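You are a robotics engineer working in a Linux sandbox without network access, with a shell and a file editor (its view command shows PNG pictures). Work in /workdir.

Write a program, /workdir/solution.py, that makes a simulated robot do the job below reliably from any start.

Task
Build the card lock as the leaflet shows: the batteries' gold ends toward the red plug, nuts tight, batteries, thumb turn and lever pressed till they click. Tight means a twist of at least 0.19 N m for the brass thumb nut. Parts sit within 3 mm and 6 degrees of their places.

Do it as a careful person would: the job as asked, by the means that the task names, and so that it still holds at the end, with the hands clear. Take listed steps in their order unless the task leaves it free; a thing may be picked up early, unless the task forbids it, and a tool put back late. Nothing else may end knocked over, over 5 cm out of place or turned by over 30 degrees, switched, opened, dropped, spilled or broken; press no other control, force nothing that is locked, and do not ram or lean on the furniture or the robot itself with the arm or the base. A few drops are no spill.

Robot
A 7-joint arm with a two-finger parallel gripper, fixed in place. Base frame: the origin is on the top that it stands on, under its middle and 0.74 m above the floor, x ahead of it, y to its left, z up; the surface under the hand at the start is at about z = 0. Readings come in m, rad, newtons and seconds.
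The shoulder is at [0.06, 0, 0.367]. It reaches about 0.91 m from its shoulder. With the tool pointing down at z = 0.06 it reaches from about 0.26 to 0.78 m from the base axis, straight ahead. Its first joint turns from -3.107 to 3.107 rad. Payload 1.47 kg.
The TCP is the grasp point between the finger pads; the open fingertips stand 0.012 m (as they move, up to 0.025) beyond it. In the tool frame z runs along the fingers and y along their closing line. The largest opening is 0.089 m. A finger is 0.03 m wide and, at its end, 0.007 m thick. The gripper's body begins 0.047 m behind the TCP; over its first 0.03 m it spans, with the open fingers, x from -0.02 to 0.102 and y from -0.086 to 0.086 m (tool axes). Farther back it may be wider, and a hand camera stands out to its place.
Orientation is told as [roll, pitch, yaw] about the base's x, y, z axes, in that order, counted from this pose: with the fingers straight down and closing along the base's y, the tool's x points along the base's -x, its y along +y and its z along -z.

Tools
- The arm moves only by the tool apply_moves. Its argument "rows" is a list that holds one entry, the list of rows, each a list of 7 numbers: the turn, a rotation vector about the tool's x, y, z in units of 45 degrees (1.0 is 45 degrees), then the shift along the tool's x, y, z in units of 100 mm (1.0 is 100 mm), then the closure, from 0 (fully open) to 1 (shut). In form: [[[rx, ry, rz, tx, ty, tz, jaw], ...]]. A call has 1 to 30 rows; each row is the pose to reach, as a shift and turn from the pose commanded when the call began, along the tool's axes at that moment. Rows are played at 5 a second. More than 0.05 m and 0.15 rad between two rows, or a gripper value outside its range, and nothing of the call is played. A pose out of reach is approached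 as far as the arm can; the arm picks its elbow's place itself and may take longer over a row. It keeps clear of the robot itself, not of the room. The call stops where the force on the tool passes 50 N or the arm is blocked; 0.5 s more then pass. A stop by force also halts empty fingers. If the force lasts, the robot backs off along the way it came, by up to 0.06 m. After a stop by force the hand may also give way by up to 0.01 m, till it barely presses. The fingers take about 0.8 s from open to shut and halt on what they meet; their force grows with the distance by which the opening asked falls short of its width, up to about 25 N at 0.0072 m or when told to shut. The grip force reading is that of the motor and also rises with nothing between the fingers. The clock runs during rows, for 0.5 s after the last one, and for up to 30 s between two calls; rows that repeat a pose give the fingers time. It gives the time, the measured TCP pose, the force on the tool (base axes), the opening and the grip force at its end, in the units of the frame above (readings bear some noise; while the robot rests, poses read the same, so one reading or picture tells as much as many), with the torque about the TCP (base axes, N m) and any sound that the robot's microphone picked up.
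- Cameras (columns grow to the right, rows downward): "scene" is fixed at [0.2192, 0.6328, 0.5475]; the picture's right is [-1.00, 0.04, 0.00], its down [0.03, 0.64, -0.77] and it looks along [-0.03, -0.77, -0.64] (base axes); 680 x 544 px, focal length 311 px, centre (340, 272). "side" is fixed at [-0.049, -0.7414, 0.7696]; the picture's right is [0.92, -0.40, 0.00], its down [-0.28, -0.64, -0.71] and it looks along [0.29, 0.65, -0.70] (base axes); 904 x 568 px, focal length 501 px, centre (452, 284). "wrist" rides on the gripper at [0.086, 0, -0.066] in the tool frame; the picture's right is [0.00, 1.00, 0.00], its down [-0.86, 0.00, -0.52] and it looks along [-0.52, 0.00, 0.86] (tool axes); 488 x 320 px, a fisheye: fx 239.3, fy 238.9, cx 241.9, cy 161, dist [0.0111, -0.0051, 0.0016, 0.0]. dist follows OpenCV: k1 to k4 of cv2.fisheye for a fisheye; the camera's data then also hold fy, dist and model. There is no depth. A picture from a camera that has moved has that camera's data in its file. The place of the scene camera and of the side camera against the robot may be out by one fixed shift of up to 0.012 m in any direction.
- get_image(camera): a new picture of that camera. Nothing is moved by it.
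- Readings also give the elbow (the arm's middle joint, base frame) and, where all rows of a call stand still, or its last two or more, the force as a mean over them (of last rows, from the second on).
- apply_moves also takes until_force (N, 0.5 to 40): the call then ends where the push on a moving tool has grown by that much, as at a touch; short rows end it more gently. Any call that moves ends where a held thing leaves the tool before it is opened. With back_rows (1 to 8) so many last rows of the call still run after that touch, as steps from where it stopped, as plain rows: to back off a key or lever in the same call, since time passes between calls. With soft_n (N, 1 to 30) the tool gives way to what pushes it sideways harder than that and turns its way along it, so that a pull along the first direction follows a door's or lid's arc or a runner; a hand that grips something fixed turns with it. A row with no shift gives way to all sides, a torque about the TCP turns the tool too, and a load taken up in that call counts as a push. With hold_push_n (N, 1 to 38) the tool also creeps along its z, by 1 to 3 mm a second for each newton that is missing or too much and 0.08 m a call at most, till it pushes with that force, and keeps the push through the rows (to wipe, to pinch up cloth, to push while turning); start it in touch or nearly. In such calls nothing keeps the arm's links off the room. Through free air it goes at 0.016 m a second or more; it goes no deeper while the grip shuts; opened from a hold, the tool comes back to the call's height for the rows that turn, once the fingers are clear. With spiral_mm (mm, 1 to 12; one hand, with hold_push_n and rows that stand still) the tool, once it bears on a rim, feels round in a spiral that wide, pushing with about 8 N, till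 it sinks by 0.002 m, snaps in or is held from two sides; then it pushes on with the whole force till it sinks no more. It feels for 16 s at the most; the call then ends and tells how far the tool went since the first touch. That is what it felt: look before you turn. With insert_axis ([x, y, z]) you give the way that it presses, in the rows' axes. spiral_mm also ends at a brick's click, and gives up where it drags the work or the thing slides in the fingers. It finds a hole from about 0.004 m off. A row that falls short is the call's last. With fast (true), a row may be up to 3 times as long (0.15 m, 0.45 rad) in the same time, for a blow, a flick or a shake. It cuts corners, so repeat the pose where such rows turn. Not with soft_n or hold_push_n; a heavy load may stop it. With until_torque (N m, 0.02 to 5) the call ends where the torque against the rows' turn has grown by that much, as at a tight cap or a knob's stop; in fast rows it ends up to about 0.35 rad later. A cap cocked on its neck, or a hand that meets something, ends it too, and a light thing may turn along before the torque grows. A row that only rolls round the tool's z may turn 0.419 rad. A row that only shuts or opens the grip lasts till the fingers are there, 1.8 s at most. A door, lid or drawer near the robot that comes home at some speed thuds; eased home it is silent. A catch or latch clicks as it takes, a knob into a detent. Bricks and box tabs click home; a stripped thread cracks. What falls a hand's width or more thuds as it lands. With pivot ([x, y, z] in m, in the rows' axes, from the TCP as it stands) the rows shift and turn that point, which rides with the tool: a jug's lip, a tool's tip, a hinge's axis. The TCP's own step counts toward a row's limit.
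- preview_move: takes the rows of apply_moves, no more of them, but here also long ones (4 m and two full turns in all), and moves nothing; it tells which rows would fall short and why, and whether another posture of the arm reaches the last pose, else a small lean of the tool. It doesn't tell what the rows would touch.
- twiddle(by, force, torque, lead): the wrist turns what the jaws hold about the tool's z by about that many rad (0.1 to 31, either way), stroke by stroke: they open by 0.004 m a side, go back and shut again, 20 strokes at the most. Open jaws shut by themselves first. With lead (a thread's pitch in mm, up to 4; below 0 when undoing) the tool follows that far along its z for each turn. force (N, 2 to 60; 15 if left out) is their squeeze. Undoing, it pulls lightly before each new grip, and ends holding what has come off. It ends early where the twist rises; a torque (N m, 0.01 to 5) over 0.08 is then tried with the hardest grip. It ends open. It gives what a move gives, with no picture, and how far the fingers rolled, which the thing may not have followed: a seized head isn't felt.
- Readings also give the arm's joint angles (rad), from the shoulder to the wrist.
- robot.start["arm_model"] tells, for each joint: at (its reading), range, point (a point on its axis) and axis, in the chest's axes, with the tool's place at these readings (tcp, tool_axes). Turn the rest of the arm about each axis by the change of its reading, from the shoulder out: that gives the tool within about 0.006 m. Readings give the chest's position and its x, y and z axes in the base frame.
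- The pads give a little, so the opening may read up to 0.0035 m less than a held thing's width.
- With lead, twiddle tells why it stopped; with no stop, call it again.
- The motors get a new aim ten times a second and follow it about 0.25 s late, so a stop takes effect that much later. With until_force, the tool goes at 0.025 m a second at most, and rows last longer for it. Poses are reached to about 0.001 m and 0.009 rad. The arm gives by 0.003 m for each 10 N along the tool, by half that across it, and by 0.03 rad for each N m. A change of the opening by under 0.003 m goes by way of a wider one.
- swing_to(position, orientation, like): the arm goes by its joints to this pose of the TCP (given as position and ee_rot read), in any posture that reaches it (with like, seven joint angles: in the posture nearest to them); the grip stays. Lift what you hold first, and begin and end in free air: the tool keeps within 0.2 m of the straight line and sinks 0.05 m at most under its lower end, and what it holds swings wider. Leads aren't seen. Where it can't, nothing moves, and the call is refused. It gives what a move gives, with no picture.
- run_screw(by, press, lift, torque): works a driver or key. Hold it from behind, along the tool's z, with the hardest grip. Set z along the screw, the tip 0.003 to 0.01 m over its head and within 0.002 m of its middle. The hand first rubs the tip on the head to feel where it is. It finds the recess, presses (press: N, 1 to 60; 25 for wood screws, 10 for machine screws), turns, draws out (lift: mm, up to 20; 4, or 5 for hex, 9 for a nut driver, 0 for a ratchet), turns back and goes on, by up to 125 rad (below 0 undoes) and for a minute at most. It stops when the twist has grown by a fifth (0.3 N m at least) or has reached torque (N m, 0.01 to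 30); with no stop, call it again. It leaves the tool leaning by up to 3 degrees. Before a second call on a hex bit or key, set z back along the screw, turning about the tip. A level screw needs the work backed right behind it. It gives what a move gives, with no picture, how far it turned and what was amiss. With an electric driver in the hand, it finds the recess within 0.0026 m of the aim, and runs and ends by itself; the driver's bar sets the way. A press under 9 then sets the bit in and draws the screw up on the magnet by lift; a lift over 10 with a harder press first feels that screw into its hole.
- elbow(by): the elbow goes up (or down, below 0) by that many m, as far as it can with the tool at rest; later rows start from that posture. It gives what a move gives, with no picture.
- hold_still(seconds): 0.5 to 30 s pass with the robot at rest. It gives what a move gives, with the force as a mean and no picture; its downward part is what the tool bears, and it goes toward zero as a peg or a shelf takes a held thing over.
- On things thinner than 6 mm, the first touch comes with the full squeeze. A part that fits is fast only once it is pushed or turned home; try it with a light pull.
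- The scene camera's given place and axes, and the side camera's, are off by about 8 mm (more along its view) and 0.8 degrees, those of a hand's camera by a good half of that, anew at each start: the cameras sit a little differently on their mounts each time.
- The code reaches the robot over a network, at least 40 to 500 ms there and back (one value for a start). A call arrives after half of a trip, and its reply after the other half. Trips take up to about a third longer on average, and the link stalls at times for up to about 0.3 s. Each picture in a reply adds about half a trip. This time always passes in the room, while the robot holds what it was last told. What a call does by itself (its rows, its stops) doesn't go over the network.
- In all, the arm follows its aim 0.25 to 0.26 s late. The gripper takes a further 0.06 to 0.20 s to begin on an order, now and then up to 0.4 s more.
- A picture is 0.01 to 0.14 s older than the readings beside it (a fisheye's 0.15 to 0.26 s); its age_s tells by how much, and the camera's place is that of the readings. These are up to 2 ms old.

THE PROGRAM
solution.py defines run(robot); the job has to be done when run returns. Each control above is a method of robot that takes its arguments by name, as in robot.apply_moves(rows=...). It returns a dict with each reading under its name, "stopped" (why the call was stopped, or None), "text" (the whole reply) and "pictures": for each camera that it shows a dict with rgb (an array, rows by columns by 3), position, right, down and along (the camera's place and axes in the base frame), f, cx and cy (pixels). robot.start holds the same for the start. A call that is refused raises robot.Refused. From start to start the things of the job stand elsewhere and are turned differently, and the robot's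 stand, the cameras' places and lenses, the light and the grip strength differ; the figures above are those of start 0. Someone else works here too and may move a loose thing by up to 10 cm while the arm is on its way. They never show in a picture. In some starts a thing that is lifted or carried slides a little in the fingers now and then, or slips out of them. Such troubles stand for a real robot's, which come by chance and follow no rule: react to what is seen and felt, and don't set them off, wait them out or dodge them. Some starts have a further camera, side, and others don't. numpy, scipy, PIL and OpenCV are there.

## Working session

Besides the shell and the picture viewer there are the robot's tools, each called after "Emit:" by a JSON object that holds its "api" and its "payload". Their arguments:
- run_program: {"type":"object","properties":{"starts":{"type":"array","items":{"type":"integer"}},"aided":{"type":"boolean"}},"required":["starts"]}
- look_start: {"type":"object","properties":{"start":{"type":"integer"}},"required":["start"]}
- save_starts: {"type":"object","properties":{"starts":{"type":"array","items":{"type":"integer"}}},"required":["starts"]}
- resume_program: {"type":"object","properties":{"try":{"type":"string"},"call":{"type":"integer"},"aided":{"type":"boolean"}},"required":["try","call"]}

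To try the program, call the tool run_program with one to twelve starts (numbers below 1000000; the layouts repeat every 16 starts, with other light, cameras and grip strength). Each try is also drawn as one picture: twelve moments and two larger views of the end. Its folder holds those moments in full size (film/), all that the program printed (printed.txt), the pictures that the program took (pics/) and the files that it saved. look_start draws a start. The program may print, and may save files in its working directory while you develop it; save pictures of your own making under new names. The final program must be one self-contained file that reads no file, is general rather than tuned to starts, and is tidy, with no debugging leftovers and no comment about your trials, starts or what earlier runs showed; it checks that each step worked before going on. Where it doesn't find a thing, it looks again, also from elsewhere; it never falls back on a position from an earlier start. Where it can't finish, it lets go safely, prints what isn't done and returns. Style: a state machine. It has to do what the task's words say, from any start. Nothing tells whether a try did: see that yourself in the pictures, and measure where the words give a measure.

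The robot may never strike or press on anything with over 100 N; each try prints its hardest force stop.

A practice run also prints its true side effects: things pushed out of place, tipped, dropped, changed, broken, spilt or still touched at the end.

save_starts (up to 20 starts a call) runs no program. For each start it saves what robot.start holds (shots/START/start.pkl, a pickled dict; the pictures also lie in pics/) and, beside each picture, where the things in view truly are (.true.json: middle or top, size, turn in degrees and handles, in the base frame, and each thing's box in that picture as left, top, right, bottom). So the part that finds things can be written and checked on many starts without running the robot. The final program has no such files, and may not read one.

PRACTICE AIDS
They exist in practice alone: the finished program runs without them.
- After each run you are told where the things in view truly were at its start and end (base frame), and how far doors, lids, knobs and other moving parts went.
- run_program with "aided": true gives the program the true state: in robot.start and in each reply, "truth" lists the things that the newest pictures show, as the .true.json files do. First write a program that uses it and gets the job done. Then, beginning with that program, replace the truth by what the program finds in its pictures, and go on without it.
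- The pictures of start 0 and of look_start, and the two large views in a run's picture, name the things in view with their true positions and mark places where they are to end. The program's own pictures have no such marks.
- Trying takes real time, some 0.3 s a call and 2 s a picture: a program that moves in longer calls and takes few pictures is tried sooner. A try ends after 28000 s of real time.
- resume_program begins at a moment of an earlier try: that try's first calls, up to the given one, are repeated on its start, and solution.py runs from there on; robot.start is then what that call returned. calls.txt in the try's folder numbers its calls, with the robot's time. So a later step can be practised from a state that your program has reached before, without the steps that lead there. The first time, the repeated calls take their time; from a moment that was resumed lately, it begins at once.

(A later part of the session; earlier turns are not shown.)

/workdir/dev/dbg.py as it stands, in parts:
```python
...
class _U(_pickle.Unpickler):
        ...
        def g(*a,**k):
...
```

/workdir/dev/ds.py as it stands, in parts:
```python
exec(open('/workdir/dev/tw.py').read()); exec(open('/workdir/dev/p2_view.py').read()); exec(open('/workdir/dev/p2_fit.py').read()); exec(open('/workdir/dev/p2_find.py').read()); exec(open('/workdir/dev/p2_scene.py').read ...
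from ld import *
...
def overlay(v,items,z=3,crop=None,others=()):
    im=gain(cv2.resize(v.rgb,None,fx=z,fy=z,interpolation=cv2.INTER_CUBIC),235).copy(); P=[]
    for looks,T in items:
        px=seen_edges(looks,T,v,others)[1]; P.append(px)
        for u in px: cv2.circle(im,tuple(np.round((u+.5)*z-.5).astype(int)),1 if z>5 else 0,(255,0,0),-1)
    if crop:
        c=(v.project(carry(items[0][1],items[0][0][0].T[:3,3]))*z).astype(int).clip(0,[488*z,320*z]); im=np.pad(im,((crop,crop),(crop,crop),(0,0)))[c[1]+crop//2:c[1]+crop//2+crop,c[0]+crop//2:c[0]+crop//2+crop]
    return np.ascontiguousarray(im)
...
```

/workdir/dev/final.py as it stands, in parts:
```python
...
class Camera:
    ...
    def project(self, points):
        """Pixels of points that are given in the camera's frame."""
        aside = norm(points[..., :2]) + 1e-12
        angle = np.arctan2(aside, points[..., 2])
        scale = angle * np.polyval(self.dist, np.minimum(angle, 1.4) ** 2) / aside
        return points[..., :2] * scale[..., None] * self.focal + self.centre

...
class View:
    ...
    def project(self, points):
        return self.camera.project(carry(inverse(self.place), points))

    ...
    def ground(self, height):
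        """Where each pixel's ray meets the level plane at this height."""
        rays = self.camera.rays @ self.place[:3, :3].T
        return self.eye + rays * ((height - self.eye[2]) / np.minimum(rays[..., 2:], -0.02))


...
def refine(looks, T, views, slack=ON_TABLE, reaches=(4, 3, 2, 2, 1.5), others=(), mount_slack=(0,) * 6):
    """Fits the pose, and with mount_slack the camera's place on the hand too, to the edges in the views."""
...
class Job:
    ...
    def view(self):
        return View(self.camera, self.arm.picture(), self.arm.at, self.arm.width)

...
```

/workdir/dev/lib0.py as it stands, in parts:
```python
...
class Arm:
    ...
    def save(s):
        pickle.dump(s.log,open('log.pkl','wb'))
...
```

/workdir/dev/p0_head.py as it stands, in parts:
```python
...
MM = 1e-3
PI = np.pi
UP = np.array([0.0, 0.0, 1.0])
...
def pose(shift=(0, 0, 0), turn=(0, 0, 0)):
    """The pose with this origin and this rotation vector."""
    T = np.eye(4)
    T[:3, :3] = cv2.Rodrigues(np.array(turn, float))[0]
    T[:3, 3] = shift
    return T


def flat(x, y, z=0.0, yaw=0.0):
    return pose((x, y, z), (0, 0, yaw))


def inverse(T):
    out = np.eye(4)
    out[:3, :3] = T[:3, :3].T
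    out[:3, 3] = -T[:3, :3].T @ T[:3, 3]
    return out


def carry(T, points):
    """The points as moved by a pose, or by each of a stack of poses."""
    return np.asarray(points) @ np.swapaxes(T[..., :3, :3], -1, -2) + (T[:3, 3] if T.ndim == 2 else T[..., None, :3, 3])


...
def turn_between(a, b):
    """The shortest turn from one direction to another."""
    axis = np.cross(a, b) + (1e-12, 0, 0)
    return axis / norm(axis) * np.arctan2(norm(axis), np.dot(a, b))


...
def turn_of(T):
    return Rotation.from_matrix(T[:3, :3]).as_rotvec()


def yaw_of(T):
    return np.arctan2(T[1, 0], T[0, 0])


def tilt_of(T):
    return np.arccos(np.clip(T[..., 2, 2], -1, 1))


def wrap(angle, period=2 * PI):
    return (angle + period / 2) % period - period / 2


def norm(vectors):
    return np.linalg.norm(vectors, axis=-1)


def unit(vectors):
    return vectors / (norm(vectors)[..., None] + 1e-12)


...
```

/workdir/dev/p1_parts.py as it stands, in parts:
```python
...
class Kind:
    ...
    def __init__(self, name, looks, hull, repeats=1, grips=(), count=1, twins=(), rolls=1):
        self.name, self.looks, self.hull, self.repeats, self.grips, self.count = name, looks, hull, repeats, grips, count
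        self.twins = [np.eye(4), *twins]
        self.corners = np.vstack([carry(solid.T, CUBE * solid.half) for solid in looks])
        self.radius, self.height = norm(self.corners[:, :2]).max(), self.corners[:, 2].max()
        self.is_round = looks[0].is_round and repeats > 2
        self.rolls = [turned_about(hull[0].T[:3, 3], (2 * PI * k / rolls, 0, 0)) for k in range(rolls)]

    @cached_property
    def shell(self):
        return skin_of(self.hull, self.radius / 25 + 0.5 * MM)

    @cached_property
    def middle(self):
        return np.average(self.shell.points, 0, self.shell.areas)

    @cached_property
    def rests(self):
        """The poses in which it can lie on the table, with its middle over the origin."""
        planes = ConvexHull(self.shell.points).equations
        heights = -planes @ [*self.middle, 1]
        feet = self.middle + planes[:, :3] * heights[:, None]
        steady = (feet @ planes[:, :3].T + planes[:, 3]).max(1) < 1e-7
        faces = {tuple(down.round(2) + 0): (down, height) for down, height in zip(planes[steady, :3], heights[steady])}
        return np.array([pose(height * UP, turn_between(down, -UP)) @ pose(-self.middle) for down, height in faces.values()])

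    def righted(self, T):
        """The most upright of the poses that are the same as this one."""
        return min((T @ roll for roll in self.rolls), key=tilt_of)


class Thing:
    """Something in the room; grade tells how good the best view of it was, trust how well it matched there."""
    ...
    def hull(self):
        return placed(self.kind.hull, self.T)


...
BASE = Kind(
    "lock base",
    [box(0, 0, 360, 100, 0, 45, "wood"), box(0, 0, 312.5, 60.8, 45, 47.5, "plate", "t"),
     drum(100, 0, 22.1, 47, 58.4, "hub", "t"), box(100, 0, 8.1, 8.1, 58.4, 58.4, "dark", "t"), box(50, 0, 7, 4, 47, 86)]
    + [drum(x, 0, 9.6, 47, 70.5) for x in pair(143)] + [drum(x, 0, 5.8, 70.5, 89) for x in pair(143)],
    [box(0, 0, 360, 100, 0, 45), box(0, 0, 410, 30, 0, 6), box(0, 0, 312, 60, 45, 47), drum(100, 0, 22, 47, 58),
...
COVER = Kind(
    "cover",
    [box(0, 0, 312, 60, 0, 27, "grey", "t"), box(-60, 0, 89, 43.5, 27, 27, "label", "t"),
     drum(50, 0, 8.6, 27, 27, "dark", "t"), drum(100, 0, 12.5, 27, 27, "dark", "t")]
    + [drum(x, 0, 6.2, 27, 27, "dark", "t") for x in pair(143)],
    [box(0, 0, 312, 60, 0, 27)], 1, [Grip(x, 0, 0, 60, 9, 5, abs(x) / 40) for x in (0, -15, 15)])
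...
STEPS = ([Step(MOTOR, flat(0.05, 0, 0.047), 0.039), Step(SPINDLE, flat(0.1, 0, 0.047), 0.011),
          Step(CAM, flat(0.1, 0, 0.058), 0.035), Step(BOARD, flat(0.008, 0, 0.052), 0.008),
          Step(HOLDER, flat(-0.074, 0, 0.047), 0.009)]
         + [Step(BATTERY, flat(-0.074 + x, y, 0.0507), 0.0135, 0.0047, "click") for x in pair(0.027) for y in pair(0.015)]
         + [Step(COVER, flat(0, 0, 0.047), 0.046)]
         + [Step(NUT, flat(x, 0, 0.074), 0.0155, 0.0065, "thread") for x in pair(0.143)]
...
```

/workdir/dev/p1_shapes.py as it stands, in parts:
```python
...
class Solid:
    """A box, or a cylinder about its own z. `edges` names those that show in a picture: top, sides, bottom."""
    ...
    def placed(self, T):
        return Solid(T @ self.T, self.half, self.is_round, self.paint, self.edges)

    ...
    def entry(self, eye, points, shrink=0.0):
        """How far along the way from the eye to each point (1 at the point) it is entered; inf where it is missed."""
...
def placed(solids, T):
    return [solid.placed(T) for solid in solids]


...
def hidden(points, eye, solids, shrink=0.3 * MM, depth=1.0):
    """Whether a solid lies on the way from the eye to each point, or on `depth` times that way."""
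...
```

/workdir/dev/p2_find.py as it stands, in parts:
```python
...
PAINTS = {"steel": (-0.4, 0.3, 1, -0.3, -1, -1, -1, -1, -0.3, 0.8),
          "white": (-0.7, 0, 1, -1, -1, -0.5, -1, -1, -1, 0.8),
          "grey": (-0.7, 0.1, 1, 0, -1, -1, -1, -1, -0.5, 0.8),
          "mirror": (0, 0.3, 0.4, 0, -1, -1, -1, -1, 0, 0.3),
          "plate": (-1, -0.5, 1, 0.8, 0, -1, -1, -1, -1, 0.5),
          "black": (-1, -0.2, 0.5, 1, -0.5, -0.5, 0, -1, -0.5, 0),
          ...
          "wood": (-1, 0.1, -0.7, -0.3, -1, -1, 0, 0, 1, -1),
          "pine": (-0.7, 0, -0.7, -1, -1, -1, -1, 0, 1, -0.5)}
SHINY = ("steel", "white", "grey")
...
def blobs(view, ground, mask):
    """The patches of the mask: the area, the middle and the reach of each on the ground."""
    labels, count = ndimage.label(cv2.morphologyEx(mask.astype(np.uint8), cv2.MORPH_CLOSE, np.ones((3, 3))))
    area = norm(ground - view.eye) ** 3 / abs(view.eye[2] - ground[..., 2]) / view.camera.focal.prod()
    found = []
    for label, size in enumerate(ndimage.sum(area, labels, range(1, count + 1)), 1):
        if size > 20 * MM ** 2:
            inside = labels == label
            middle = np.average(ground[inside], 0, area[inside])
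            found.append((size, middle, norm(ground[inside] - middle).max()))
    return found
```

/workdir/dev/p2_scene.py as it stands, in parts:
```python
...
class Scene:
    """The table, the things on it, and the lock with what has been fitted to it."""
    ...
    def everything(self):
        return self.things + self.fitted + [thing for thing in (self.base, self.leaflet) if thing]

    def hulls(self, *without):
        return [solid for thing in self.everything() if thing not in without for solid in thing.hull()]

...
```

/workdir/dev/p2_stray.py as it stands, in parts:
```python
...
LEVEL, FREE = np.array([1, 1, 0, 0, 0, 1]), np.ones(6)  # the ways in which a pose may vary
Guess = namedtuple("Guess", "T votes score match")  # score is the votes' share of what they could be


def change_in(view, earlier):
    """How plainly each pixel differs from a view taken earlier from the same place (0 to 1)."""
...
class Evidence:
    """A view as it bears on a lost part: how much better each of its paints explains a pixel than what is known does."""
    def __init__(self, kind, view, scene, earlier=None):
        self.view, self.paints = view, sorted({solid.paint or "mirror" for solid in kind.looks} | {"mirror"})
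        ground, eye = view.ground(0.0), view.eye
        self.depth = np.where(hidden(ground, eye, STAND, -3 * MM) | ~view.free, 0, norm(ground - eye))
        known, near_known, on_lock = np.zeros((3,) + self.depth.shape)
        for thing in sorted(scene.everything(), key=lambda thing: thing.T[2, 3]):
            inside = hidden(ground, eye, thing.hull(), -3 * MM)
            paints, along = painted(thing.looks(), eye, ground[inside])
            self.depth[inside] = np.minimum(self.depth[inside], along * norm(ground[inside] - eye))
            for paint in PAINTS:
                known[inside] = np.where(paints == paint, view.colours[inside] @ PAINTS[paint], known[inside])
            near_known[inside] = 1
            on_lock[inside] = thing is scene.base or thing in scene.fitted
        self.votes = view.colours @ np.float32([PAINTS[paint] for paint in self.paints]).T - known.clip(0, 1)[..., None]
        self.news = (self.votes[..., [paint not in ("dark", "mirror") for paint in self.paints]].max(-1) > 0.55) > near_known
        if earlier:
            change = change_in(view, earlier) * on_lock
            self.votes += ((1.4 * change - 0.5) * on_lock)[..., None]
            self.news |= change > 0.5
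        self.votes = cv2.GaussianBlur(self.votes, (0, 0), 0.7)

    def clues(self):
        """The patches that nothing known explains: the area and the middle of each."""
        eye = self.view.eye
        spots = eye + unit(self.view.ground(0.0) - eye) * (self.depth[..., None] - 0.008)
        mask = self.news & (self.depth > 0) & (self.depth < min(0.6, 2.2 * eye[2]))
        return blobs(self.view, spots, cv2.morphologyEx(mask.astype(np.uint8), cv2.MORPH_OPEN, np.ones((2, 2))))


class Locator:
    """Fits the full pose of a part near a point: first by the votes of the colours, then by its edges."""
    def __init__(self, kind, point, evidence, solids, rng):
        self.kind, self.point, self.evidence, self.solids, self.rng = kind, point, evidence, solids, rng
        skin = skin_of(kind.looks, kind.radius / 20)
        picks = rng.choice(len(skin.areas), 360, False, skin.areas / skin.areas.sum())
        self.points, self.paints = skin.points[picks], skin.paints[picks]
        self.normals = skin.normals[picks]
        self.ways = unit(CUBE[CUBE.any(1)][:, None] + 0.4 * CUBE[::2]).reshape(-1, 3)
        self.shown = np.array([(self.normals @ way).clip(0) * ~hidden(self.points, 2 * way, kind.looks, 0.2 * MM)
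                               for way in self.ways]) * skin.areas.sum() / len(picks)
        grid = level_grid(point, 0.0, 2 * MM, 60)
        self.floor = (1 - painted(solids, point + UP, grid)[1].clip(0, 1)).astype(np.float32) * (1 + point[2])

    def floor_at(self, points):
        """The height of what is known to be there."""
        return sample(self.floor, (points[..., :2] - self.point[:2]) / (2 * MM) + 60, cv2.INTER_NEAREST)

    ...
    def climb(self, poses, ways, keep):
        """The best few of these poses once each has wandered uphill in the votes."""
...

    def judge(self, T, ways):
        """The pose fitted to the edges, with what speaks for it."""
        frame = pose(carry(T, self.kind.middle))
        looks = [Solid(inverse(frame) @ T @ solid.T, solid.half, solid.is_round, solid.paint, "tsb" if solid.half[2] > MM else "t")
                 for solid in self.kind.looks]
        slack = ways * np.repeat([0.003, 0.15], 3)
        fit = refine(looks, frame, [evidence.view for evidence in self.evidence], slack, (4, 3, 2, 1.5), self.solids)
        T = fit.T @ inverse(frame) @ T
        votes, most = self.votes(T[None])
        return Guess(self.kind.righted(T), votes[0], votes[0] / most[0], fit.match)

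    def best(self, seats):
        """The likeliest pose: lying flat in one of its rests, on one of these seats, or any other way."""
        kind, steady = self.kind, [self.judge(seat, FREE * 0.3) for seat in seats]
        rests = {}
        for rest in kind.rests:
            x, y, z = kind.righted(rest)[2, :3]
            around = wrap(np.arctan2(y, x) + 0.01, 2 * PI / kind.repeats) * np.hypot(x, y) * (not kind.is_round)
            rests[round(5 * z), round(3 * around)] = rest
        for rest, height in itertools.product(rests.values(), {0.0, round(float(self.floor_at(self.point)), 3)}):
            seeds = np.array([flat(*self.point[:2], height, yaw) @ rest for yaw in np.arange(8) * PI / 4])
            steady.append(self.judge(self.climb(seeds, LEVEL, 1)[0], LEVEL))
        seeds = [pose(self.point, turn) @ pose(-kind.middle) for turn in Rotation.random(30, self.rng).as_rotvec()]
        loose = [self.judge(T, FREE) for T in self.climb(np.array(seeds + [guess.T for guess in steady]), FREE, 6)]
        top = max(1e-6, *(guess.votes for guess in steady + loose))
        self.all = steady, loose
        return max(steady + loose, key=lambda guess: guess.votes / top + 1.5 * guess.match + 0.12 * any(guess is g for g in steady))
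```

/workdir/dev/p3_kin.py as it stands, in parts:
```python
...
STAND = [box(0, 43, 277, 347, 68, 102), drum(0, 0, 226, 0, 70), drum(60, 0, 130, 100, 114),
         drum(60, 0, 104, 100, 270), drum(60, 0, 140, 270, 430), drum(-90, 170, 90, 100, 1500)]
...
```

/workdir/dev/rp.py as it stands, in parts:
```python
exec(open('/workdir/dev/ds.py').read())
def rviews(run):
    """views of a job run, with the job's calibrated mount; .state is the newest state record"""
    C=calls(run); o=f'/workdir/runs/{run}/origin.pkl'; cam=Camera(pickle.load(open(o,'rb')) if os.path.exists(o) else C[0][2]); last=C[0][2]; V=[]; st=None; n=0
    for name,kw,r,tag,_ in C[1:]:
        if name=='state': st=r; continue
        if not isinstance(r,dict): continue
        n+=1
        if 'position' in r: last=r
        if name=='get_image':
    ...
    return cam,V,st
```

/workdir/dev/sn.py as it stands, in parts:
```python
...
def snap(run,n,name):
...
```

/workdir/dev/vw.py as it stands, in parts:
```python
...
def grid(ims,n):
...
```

```bash
cd /workdir; python3 - <<'E'
def sub(f,a,b,n=1):
    s=open(f).read(); assert s.count(a)>=1,(f,a); open(f,'w').write(s.replace(a,b) if n==0 else s.replace(a,b,n))
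f='dev/p1_parts.py'
s=open(f).read(); a=s.index('    @cached_property\n    def rests'); b=s.index('    def righted')
s=s[:a]+'''    @cached_property
    def facets(self):
        """The normals of its convex hull, each divided by that face's distance from its middle."""
        planes = np.unique(ConvexHull(self.shell.points - self.middle).equations.round(6), axis=0)
        return planes[:, :3] / -planes[:, 3:]

    def falls_to(self, downs):
        """Let go with these directions of its own pointing down, it topples until those returned do."""
        for _ in range(6):
            downs = self.facets[(downs @ self.facets.T).argmax(-1)]
        return unit(downs)

    @cached_property
    def rests(self):
        """Its directions that point down in the ways that it can lie on the table."""
        return unit(np.unique(self.falls_to(self.facets).round(3), axis=0))

    def standing(self, down):
        """Its pose on the table, with this direction of its own pointing down and its middle over the origin."""
        return pose(UP * ((self.shell.points - self.middle) @ down).max(), turn_between(down, -UP)) @ pose(-self.middle)

'''+s[b:]
open(f,'w').write(s)
sub('dev/p2_stray.py',"        for rest in kind.rests:\n","        for rest in map(kind.standing, kind.rests):\n")
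E
cat > dev/t71.py <<'E'
exec(open('/workdir/dev/sn.py').read())
exec(open('/workdir/dev/tw.py').read().split("U=pickle")[0].split("np.set_printoptions")[1].split('\n',1)[1])
exec("def tpose"+open('/workdir/dev/ds.py').read().split("def tpose")[1]); exec(open('/workdir/dev/rp.py').read().split('\n',1)[1])
import os
def snaps(run,name): return sorted(int(f.split('/')[-1].split('_')[0]) for f in glob.glob(f'/workdir/runs/{run}/snap/*_{name}.pkl'))
def full(kind): return [Solid(s.T,s.half,s.is_round,s.paint,'tsb' if s.half[2]>MM else 't') for s in kind.looks]
if __name__=='__main__' and 't71' in sys.argv[0]:
  ims=[]
  for run in ('026_start66','026_start67','026_start69','026_start75','026_start76'):
    cam,V,st=rviews(run)
    for i,v in enumerate(V):
        if v.tag[0]=='after' and V[i-1].tag[0]!='after':
            job=snap(run,max(n for n in snaps(run,'recover') if n<v.index),'recover'); kind=job.part.kind
            old=[u for u in V[:i] if u.tag[0]=='record'][-3:]; new=V[i:i+3]; close=[u for u in V[i+3:i+8] if u.tag[0]=='close']
            t0=time.time()
            E=[Evidence(kind,a,job.scene,b) for a,b in zip(new,old)]+[Evidence(kind,u,job.scene) for u in [V[i+3]]+close]
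            tr=min([t for u in close for k,T,t in u.truth if k is kind],key=lambda t:norm(close[0].project(np.array(t['centre']))-(242,130)))
            c=np.array(tr['centre'])
            print(run,kind.name,c*1e3,tr['tilt'],tr['yaw'],f'{time.time()-t0:.1f}s',[[(int(s*1e6),int(norm(m-c)*1e3)) for s,m,r in e.clues()] for e in E])
            t0=time.time(); L=Locator(kind,c+(0.008,-0.006,0),E[4:],job.scene.hulls(),job.rng); g=L.best([])
            f=lambda g:f'[{np.degrees(tilt_of(g.T)):.0f}deg v{g.votes*1e6:.0f} s{g.score:.2f} m{g.match:.2f}]'
            print('   ',f(g),(carry(g.T,kind.middle)-c)*1e3,round(np.degrees(yaw_of(g.T))),f'{time.time()-t0:.1f}s',*map(f,L.all[0]),'|',*map(f,L.all[1][:2]))
            ims.append(overlay(close[0],[(full(kind),g.T)],3,300))
  save('a',grid(ims,5))
E
cd dev; python3 t71.py
```

```text
026_start66 battery holder [134. 276.   9.] 0 -137.0 2.4s [[(26, 485), (184, 36), (3865, 28)], [(31, 500), (1693, 217), (32, 106), (351, 567)], [(1247, 249), (142, 851)], [(25690, 284), (5302, 3), (418, 217), (1079, 384)], [(5658, 3), (97, 183)], [(5171, 5), (7280, 278), (272, 161), (164, 268), (1063, 254)], [(4463, 3), (152, 27), (9332, 265), (216, 160), (262, 325), (175, 262)]]
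    [0deg v13816 s0.77 m0.74] [ 0.24 -0.38 -3.39] -137 3.8s [90deg v2001 s0.21 m0.25] [90deg v3711 s0.44 m0.29] [0deg v13816 s0.77 m0.74] [180deg v9435 s0.56 m0.71] [90deg v3919 s0.46 m0.33] [90deg v1677 s0.23 m0.22] | [0deg v13782 s0.76 m0.73] [0deg v13782 s0.76 m0.73]
026_start67 motor unit [ 377. -521.    9.] 0 132.0 2.4s [[], [(551, 12), (25, 32)], [(1133, 11), (49, 123)], [(1529, 5), (1570, 409), (21, 150)], [(1419, 3), (29, 144)], [(1423, 3), (59, 138)], [(1442, 3)]]
    [0deg v3416 s0.95 m0.89] [-0.08  0.22  0.25] 132 2.3s [90deg v2040 s0.86 m0.32] [90deg v1667 s0.82 m0.35] [0deg v3416 s0.95 m0.89] [180deg v3092 s0.92 m0.93] | [1deg v3409 s0.95 m0.91] [1deg v3409 s0.95 m0.91]
026_start67 motor unit [ 375. -523.    9.] 0 132.0 2.3s [[], [(720, 9)], [(1282, 12)], [(3880, 393), (1392, 2), (12647, 460), (761, 402)], [(1435, 4)], [(1447, 3)], [(1442, 3)]]
    [0deg v3428 s0.95 m0.88] [0.04 0.13 0.25] 132 2.2s [90deg v2112 s0.86 m0.30] [90deg v1629 s0.83 m0.26] [0deg v3428 s0.95 m0.88] [180deg v3102 s0.92 m0.88] | [1deg v3421 s0.95 m0.88] [1deg v3422 s0.95 m0.89]
026_start67 nut [378. 277.   7.] 180 -94.0 2.4s [[(305, 4)], [], [], [(460, 2)], [(530, 1)], [(504, 1)], [(520, 0)]]
    [180deg v1229 s0.84 m0.78] [ 0.28 -0.55 -1.16] -159 1.9s [90deg v957 s0.85 m0.44] [0deg v1284 s0.77 m0.56] [180deg v1229 s0.84 m0.78] | [38deg v1256 s0.76 m0.62] [3deg v1310 s0.78 m0.76]
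026_start67 nut [ 432. -186.    7.] 180 168.0 3.3s [[(579, 1)], [(616, 2)], [(179, 9)], [(778, 6)], [(526, 1)], [(504, 1)], [(503, 1)]]
    [180deg v1209 s0.82 m0.76] [-0.26  0.26 -1.16] 174 2.0s [90deg v974 s0.84 m0.45] [0deg v1244 s0.73 m0.60] [180deg v1209 s0.82 m0.76] | [36deg v1274 s0.80 m0.58] [44deg v1227 s0.78 m0.62]
026_start69 cam [ 503. -398.    6.] 0 30.0 2.4s [[(39, 286)], [], [(1239, 2), (35, 489), (28, 285)], [(770, 2)], [(859, 2)], [(842, 2)], [(814, 2)]]
    [0deg v2399 s0.80 m0.91] [-0.4   0.12 -0.26] -149 1.6s [90deg v1177 s0.79 m0.29] [0deg v1926 s0.76 m0.86] | [0deg v2342 s0.79 m0.92] [0deg v2399 s0.80 m0.91]
026_start75 reader board [290. 465.   7.] 0 8.0 2.7s [[], [(25, 326), (1609, 4), (350, 106)], [(1680, 3)], [(1386, 7), (33537, 446)], [(1478, 0)], [(1490, 1)], [(1445, 1)]]
    [0deg v2836 s0.62 m0.83] [-0.11 -0.8  -3.71] 8 2.2s [127deg v1025 s0.37 m0.50] [0deg v2836 s0.62 m0.83] [180deg v1143 s0.30 m0.66] [135deg v1059 s0.33 m0.44] | [0deg v2846 s0.62 m0.84] [0deg v2846 s0.62 m0.84]
026_start76 motor unit [ 122. -449.    9.] 0 110.0 2.5s [[], [], [(2172, 4), (27, 190)], [(1365, 2), (1509, 442), (662, 481), (2589, 453), (468, 316)], [(1395, 4)], [(1411, 4)], [(1429, 3), (4263, 318)]]
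    [0deg v3411 s0.95 m0.78] [-0.24  0.15  0.25] -70 2.3s [90deg v2184 s0.85 m0.29] [90deg v1604 s0.79 m0.34] [0deg v3411 s0.95 m0.78] [180deg v3086 s0.91 m0.82] | [0deg v3375 s0.94 m0.83] [0deg v3375 s0.94 m0.84]
026_start76 cover [ 281. -285.   14.] 0 42.0 3.0s [[(573, 109), (22117, 15), (39, 140), (122, 59), (660, 84)], [(9861, 96), (404, 92), (172, 82), (35, 111)], [(142, 152), (348, 103), (178, 63), (14159, 50), (133, 54)], [(22726, 9)], [(24907, 9)], [(20096, 46)], [(20801, 21)]]
    [0deg v49589 s0.91 m0.90] [-0.49  0.16 -0.5 ] 42 3.1s [90deg v6844 s0.78 m0.20] [90deg v18889 s0.71 m0.20] [0deg v49589 s0.91 m0.90] [180deg v35823 s0.81 m0.95] [90deg v14855 s0.68 m0.18] [90deg v6748 s0.73 m0.22] | [0deg v49435 s0.91 m0.91] [21deg v39091 s0.74 m0.26]
```

```bash
cd /workdir/dev; sed -i 's/for s,m,r in e.clues()\]/for s,m,r in e.clues() if job.scene.on_table(m,0.005)]/' t71.py; sed -i 's/^            ims.append(overlay(close\[0\].*/            ims+=[np.where((e.news\&(e.depth>0))[...,None],(255,0,255),e.view.rgb).astype(np.uint8) for e in E[:5] if any(job.scene.on_table(m,.005) and norm(m-c)>0.06 and s>150e-6 for s,m,r in e.clues())]\n            if kind is CAM: print([vec(g.T) for g in L.all[0]],vec(g.T))/' t71.py; sed -i "s/save('a',grid(ims,5))/save('a',grid(ims[:9],3))/" t71.py; python3 t71.py | grep -v "^     *\[.*deg"
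```

```text
026_start66 battery holder [134. 276.   9.] 0 -137.0 2.1s [[(26, 485), (184, 36), (3865, 28)], [(31, 500), (1693, 217), (32, 106)], [(1247, 249)], [(5302, 3), (418, 217)], [(5658, 3), (97, 183)], [(5171, 5), (272, 161), (164, 268)], [(4463, 3), (152, 27), (216, 160)]]
026_start67 motor unit [ 377. -521.    9.] 0 132.0 2.1s [[], [(551, 12), (25, 32)], [(1133, 11), (49, 123)], [(1529, 5), (21, 150)], [(1419, 3), (29, 144)], [(1423, 3), (59, 138)], [(1442, 3)]]
026_start67 motor unit [ 375. -523.    9.] 0 132.0 2.2s [[], [(720, 9)], [(1282, 12)], [(1392, 2)], [(1435, 4)], [(1447, 3)], [(1442, 3)]]
026_start67 nut [378. 277.   7.] 180 -94.0 2.3s [[(305, 4)], [], [], [(460, 2)], [(530, 1)], [(504, 1)], [(520, 0)]]
026_start67 nut [ 432. -186.    7.] 180 168.0 3.0s [[(579, 1)], [(616, 2)], [(179, 9)], [(778, 6)], [(526, 1)], [(504, 1)], [(503, 1)]]
026_start69 cam [ 503. -398.    6.] 0 30.0 2.4s [[(39, 286)], [], [(1239, 2), (35, 489), (28, 285)], [(770, 2)], [(859, 2)], [(842, 2)], [(814, 2)]]
[array([  506.63,  -392.74,    15.98,  1544.25,   981.54, -1586.86]), array([ 502.56, -397.88,   -0.  ,   -0.  ,   -0.  ,  214.02])] [  502.61  -397.87     0.24     4.33     3.31 -2602.47]
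026_start75 reader board [290. 465.   7.] 0 8.0 2.6s [[], [(25, 326), (1609, 4), (350, 106)], [(1680, 3)], [(1386, 7)], [(1478, 0)], [(1490, 1)], [(1445, 1)]]
026_start76 motor unit [ 122. -449.    9.] 0 110.0 2.6s [[], [], [(2172, 4), (27, 190)], [(1365, 2)], [(1395, 4)], [(1411, 4)], [(1429, 3)]]
026_start76 cover [ 281. -285.   14.] 0 42.0 3.4s [[(573, 109), (22117, 15), (39, 140), (122, 59), (660, 84)], [(9861, 96), (404, 92), (172, 82), (35, 111)], [(142, 152), (348, 103), (178, 63), (14159, 50), (133, 54)], [(22726, 9)], [(24907, 9)], [(20096, 46)], [(20801, 21)]]
```

View /workdir/v/a.png

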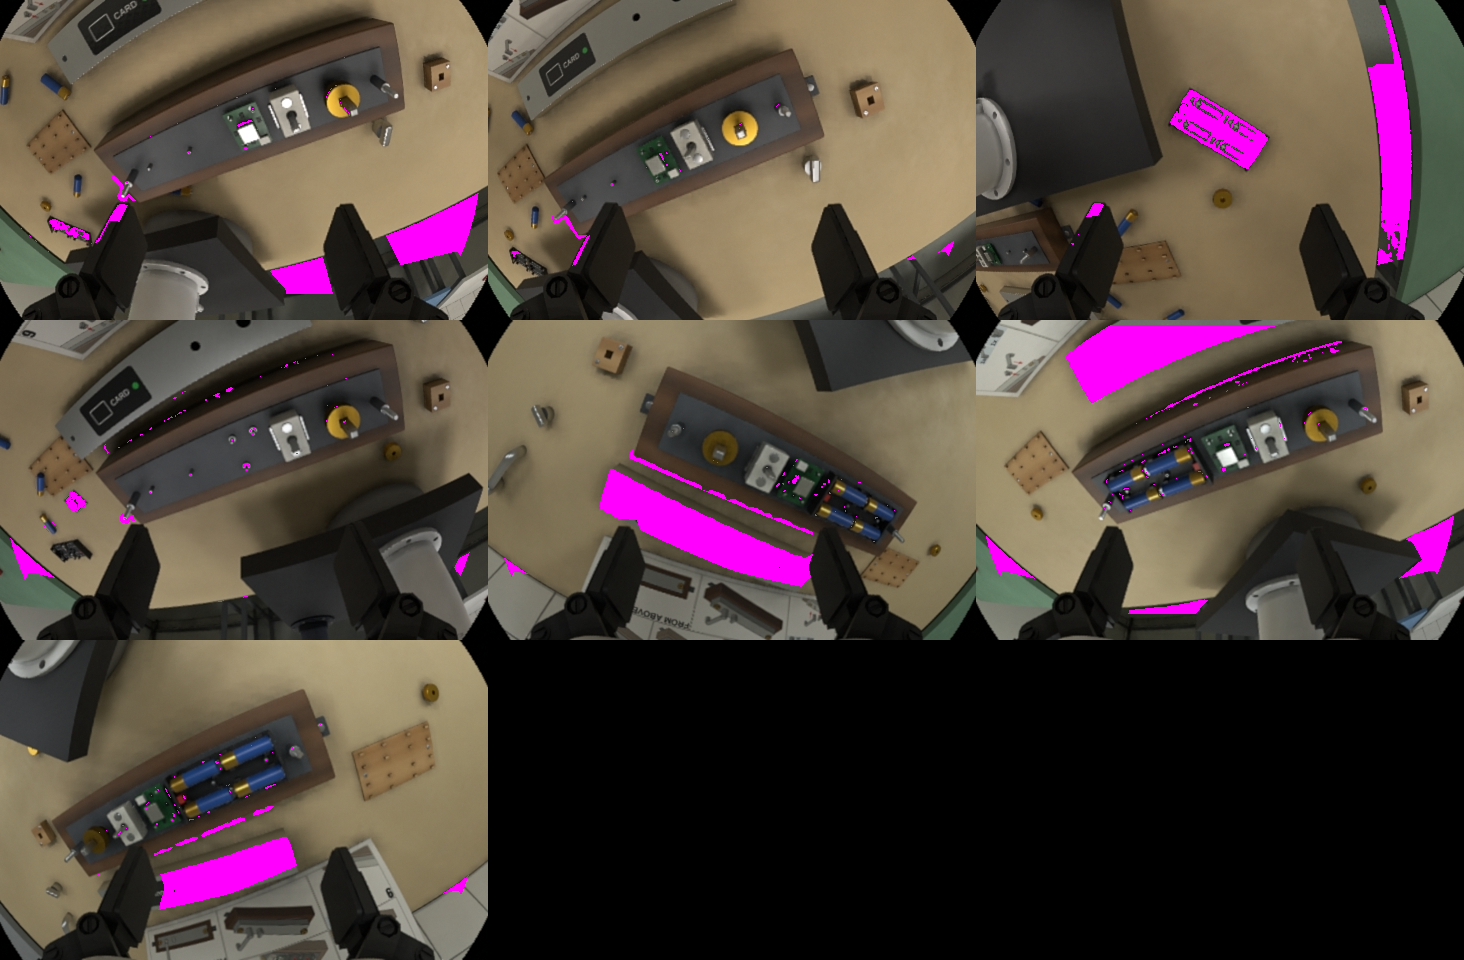

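```bash
cd /workdir; python3 - <<'E'
def sub(f,a,b,n=1):
    s=open(f).read(); assert s.count(a)>=1,(f,a); open(f,'w').write(s.replace(a,b) if n==0 else s.replace(a,b,n))
f='dev/p2_stray.py'
sub(f,'''        picks = rng.choice(len(skin.areas), 360, False, skin.areas / skin.areas.sum())
        self.points, self.paints = skin.points[picks], skin.paints[picks]
        self.normals = skin.normals[picks]
''','''        picks = np.searchsorted(skin.areas.cumsum() / skin.areas.sum(), (np.arange(400) + rng.random(400)) / 401)
        self.points, self.normals, _, self.paints = (column[picks] for column in skin)
''')
sub(f,'''        self.depth = np.where(hidden(ground, eye, STAND, -3 * MM) | ~view.free, 0, norm(ground - eye))
''','''        is_free = ndimage.binary_erosion(view.free, iterations=7) & ~hidden(ground, eye, STAND, -4 * MM)
        self.depth = is_free * norm(ground - eye)
''')
sub(f,'''Guess = namedtuple("Guess", "T votes score match")  # score is the votes' share of what they could be
''','''Guess = namedtuple("Guess", "T votes score fit doubt")  # score is the votes' share of what they could be
''')
s=open(f).read(); a=s.index('    def judge')
s=s[:a]+'''    def judge(self, T, ways, doubt=0.0):
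        """The pose fitted to the edges, with what speaks for and against it."""
        frame = pose(carry(T, self.kind.middle))
        looks = [Solid(inverse(frame) @ T @ solid.T, solid.half, solid.is_round, solid.paint, "tsb" if solid.half[2] > MM else "t")
                 for solid in self.kind.looks]
        slack = ways * np.repeat([0.003, 0.15], 3)
        fit = refine(looks, frame, [evidence.view for evidence in self.evidence], slack, (4, 3, 2, 1.5), self.solids)
        T = fit.T @ inverse(frame) @ T
        points = carry(T, self.kind.shell.points)
        gaps = points[:, 2] - self.floor_at(points)
        doubt += 100 * (max(0, -points[:, 2].min() - 1.5 * MM) + np.clip(gaps.min() - 2 * MM, 0, 0.004))
        votes, most = self.votes(T[None])
        return Guess(self.kind.righted(T), votes[0], votes[0] / most[0], fit, doubt)

    def best(self, seats):
        """The likeliest pose: on one of these seats, lying flat in one of its rests, or any other way."""
        kind, rests, guesses = self.kind, {}, [self.judge(seat, FREE * 0.3) for seat in seats]
        for rest in map(kind.standing, kind.rests):
            x, y, z = kind.righted(rest)[2, :3]
            around = wrap(np.arctan2(y, x) + 0.01, 2 * PI / kind.repeats) * np.hypot(x, y) * (not kind.is_round)
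            rests[round(5 * z), round(3 * around)] = rest
        for rest, height in itertools.product(rests.values(), {0.0, round(float(self.floor_at(self.point)), 3)}):
            seeds = np.array([flat(*self.point[:2], height, yaw) @ rest for yaw in np.arange(8) * PI / 4])
            guesses.append(self.judge(self.climb(seeds, LEVEL, 1)[0], LEVEL))
        seeds = [pose(self.point, turn) @ pose(-kind.middle) for turn in Rotation.random(30, self.rng).as_rotvec()]
        guesses += [self.judge(T, FREE, 0.15) for T in self.climb(np.array(seeds + [guess.T for guess in guesses]), FREE, 6)]
        merits = np.array([(guess.votes, guess.fit.count * (guess.fit.match - 0.35)) for guess in guesses])
        merits = (merits / merits.max(0).clip(1e-6)) @ [1, 0.8] - [guess.doubt for guess in guesses]
        self.all = sorted(zip(merits, guesses), key=lambda row: -row[0])
        return guesses[merits.argmax()]
'''
open(f,'w').write(s)
sub(f,"np.ones((2, 2))))","np.ones((3, 3))))")
f='dev/t71.py'
s=open(f).read(); a=s.index("            f=lambda g"); b=s.index("            ims+=")
s=s[:a]+'''            print('   ',(carry(g.T,kind.middle)-c)*1e3,round(np.degrees(yaw_of(g.T))),f'{time.time()-t0:.1f}s',report(L))
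'''
s=s.replace("if __name__","""def report(L):
    out=[];seen=[]
    for m,g in L.all:
        if all(norm(turn_of(inverse(T)@g.T)[:2])>0.3 and abs(tilt_of(T)-tilt_of(g.T))>0.1 or norm((T-g.T)[:3,3])>0.005 for T in seen) or not seen: out.append(f'[{m:.2f} {np.degrees(tilt_of(g.T)):.0f}deg s{g.score:.2f} m{g.fit.match:.2f} d{g.doubt:.2f}]')
        seen.append(g.T)
    return ' '.join(out[:3])
if __name__""")
open(f,'w').write(s)
E
cd dev; python3 t71.py
```

```text
026_start66 battery holder [134. 276.   9.] 0 -137.0 2.4s [[(108, 40), (3433, 25)], [(431, 268), (217, 196)], [(314, 280), (92, 287), (104, 251)], [(4834, 2), (148, 218)], [(5458, 3), (27, 183)], [(5087, 4), (43, 160)], [(4369, 5), (53, 19), (86, 31)]]
    [ 0.24 -0.38 -3.39] -137 4.2s [1.80 0deg s0.75 m0.73 d0.00] [1.01 180deg s0.56 m0.64 d0.00] [0.23 90deg s0.46 m0.31 d0.00]
026_start67 motor unit [ 377. -521.    9.] 0 132.0 2.5s [[], [(58, 17)], [(1133, 14)], [(1513, 4)], [(1412, 2)], [(1416, 2), (30, 145)], [(1435, 2)]]
    [-0.08  0.22  0.25] -48 2.4s [1.73 0deg s0.93 m0.89 d0.00] [1.64 180deg s0.95 m0.93 d0.00] [0.63 90deg s0.86 m0.29 d0.00]
026_start67 motor unit [ 375. -523.    9.] 0 132.0 2.2s [[], [(59, 15)], [(1283, 14)], [(1391, 1)], [(1427, 3)], [(1434, 2)], [(1436, 2)]]
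    [0.03 0.13 0.25] -48 2.3s [1.79 0deg s0.93 m0.88 d0.00] [1.65 180deg s0.95 m0.88 d0.00] [0.65 90deg s0.88 m0.31 d0.00]
026_start67 nut [378. 277.   7.] 180 -94.0 2.4s [[], [], [], [(461, 1)], [(528, 0)], [(502, 0)], [(518, 0)]]
    [ 0.28 -0.54 -1.16] 130 2.0s [1.77 180deg s0.85 m0.78 d0.00] [1.15 0deg s0.78 m0.55 d0.00] [1.02 153deg s0.85 m0.56 d0.34]
026_start67 nut [ 432. -186.    7.] 180 168.0 2.9s [[(573, 0)], [(601, 1)], [], [(760, 4)], [(524, 0)], [(502, 0)], [(500, 0)]]
    [-0.25  0.23 -1.16] 129 1.7s [1.77 180deg s0.83 m0.76 d0.00] [1.21 0deg s0.74 m0.60 d0.00] [0.89 90deg s0.87 m0.44 d0.00]
026_start69 cam [ 503. -398.    6.] 0 30.0 2.1s [[(39, 288)], [], [(1230, 0), (22, 283)], [(769, 1)], [(855, 1)], [(839, 1)], [(810, 1)]]
    [-0.45  0.11 -0.5 ] -59 1.6s [1.75 0deg s0.78 m0.91 d0.00] [0.55 90deg s0.81 m0.33 d0.00]
026_start75 reader board [290. 465.   7.] 0 8.0 2.3s [[], [(20, 325), (1510, 3), (77, 94)], [(1600, 6)], [(992, 10)], [(1398, 1)], [(1476, 2)], [(1378, 1)]]
    [-0.11 -0.8  -3.71] 8 2.0s [1.78 0deg s0.60 m0.83 d0.00] [0.71 17deg s0.53 m0.47 d0.33] [0.51 180deg s0.23 m0.62 d0.00]
026_start76 motor unit [ 122. -449.    9.] 0 110.0 2.2s [[], [], [(2182, 4)], [(1358, 1)], [(1386, 3)], [(1405, 3)], [(1423, 2)]]
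    [-0.24  0.15  0.25] -70 2.0s [1.74 0deg s0.93 m0.78 d0.00] [1.66 180deg s0.94 m0.82 d0.00] [0.57 90deg s0.87 m0.27 d0.00]
026_start76 cover [ 281. -285.   14.] 0 42.0 2.9s [[(559, 111), (20748, 14), (35, 139), (112, 61), (105, 57), (177, 69), (166, 96), (99, 127)], [(8549, 106), (31, 115), (32, 80), (28, 71), (21, 80), (23, 94)], [(125, 154), (331, 105), (163, 66), (13038, 55), (51, 56)], [(21967, 11)], [(24117, 11)], [(19519, 47)], [(19536, 20)]]
    [-0.49  0.16 -0.5 ] 42 2.9s [1.79 0deg s0.89 m0.90 d0.00] [1.30 180deg s0.82 m0.95 d0.00] [0.42 170deg s0.68 m0.28 d0.26]
```

```bash
cd /workdir; python3 - <<'E'
def sub(f,a,b,n=1):
    s=open(f).read(); assert s.count(a)>=1,(f,a); open(f,'w').write(s.replace(a,b) if n==0 else s.replace(a,b,n))
f='dev/p2_stray.py'
s=open(f).read(); a=s.index('        known, near_known'); b=s.index('        if earlier:')
s=s[:a]+'''        known, on_lock = np.zeros((2,) + self.depth.shape)
        for thing in scene.everything():
            inside = hidden(ground, eye, thing.hull(), -3 * MM)
            points, colours = ground[inside], view.colours[inside]
            for solid in thing.looks():
                self.depth[inside] = np.minimum(self.depth[inside], solid.entry(eye, points) * norm(points - eye))
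                is_near = solid.entry(eye, points, -3 * MM) < 1
                known[inside] = np.maximum(known[inside], colours @ PAINTS[solid.paint or "steel"] * is_near)
            on_lock[inside] += thing is scene.base or thing in scene.fitted
        self.votes = view.colours @ np.float32([PAINTS[paint] for paint in self.paints]).T - known.clip(0, 1)[..., None]
        self.news = (self.votes[..., [paint not in ("dark", "mirror") for paint in self.paints]].max(-1) > 0.55) & (known < 0.3)
'''+s[b:]
s=s.replace('''            change = change_in(view, earlier) * on_lock
            self.votes += ((1.4 * change - 0.5) * on_lock)[..., None]
            self.news |= change > 0.5
''','''            change = np.where(on_lock, 1.4 * change_in(view, earlier) - 0.5, 0)
            self.votes, self.news = self.votes + change[..., None], np.where(on_lock, change > 0.2, self.news)
''')
open(f,'w').write(s)
sub('dev/p2_find.py','''          "pine": (-0.7, 0, -0.7, -1, -1, -1, -1, 0, 1, -0.5)}''','''          "pine": (-0.7, 0, -0.7, -1, -1, -1, -1, 0, 1, -0.5),
          "paper": (1,) * 10}''')
E
cat > dev/t72.py <<'E'
exec(open('/workdir/dev/t71.py').read())
import collections
D=collections.defaultdict(list)
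for s in sys.argv[1:]:
    run=f'026_start{s}'; cam,V,st=rviews(run); B=st['base']
    rec={left:[v for v in V if v.tag[0]=='record' and v.tag[2]==left] for left in range(1,15)}
    datum=refine(BASE.looks,B,rec[14],(.002,.002,0,0,0,.02),(3,2,1.5,1.5)).T
    for i,step in enumerate(STEPS[:-1]):
        new,old=rec[13-i],rec[14-i]
        if len(new)!=3: continue
        old=[min(old,key=lambda o:norm(o.eye-n.eye)) for n in new]
        scene=Scene(); scene.base=Thing(BASE,datum); scene.fitted=[Thing(t.kind,datum@t.seat) for t in STEPS[:i]]
        seat=datum@step.seat; row=[]
        for a,b in ((new,old),(old,old)):
            L=Locator(step.kind,seat[:3,3],[Evidence(step.kind,x,scene,y) for x,y in zip(a,b)],scene.hulls(),np.random.default_rng(0))
            looks=step.kind.looks[:2] if step.kind is COVER else step.kind.looks
            fit=refine(looks,seat,a,(.002,.002,.001*(step.kind is not COVER),0,0,.03),(4,3,2,1.5,1.5),placed(BASE.looks[4:],datum)*(i<10))
            v,m=L.votes(fit.T[None]); row+=[v[0]/m[0],fit.match]
            if a is new:
                d=vec(inverse(seat)@fit.T)[:3]
                tr=min([T for u in new for k,T,t in u.truth if k is step.kind],key=lambda T:norm((T-seat)[:2,3])); e=(seat[:3,:3].T@(fit.T-tr)[:3,3]*1e3)
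        D[step.kind.name].append(row+list(d)+list(e))
np.set_printoptions(precision=2,suppress=True,linewidth=200)
for k,r in D.items():
    r=np.array(r); print(k.ljust(14),len(r),'pos min',r[:,:2].min(0),'neg max',r[:,2:4].max(0),'off max',abs(r[:,4:7]).max(0),'err mean',r[:,7:].mean(0),'sd',r[:,7:].std(0))
E
cd dev; time python3 t72.py 64 66 70 74 76
```

```text
motor unit     5 pos min [0.32 0.77] neg max [-1.25  0.37] off max [0.7  2.55 0.48] err mean [-0.18 -0.29  0.09] sd [0.34 0.17 0.27]
spindle        5 pos min [-2.34  0.81] neg max [-5.06  0.46] off max [0.63 0.54 0.  ] err mean [-0.14  0.01 -0.  ] sd [0.38 0.26 0.  ]
cam            5 pos min [0.56 0.73] neg max [-1.53  0.34] off max [0.78 1.3  0.76] err mean [-0.27  0.09  0.37] sd [0.33 0.19 0.29]
reader board   5 pos min [1.26 0.71] neg max [-1.46  0.33] off max [0.72 0.88 0.45] err mean [-0.05 -0.09  0.17] sd [0.36 0.32 0.18]
battery holder 5 pos min [0.55 0.6 ] neg max [-1.01  0.3 ] off max [1.12 0.79 2.06] err mean [ 0.49  0.47 -1.08] sd [0.56 0.24 0.54]
battery        19 pos min [0.82 0.6 ] neg max [-1.95  0.61] off max [1.37 2.07 1.4 ] err mean [0.18 0.55 0.97] sd [0.37 0.41 1.02]
cover          4 pos min [0.4  0.84] neg max [-1.88  0.42] off max [0.79 0.66 0.  ] err mean [-0.08  0.05  0.  ] sd [0.13 0.44 0.  ]
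nut            8 pos min [1.25 0.78] neg max [-1.88  0.31] off max [0.58 0.35 0.8 ] err mean [-0.12 -0.32 -0.03] sd [0.37 0.17 0.39]
thumb turn     4 pos min [0.08 0.6 ] neg max [-1.09  0.23] off max [0.64 0.83 0.26] err mean [ 0.07  0.54 -0.01] sd [0.19 0.32 0.18]
real	2m14.764s
user	3m18.129s
sys	0m1.652s
```

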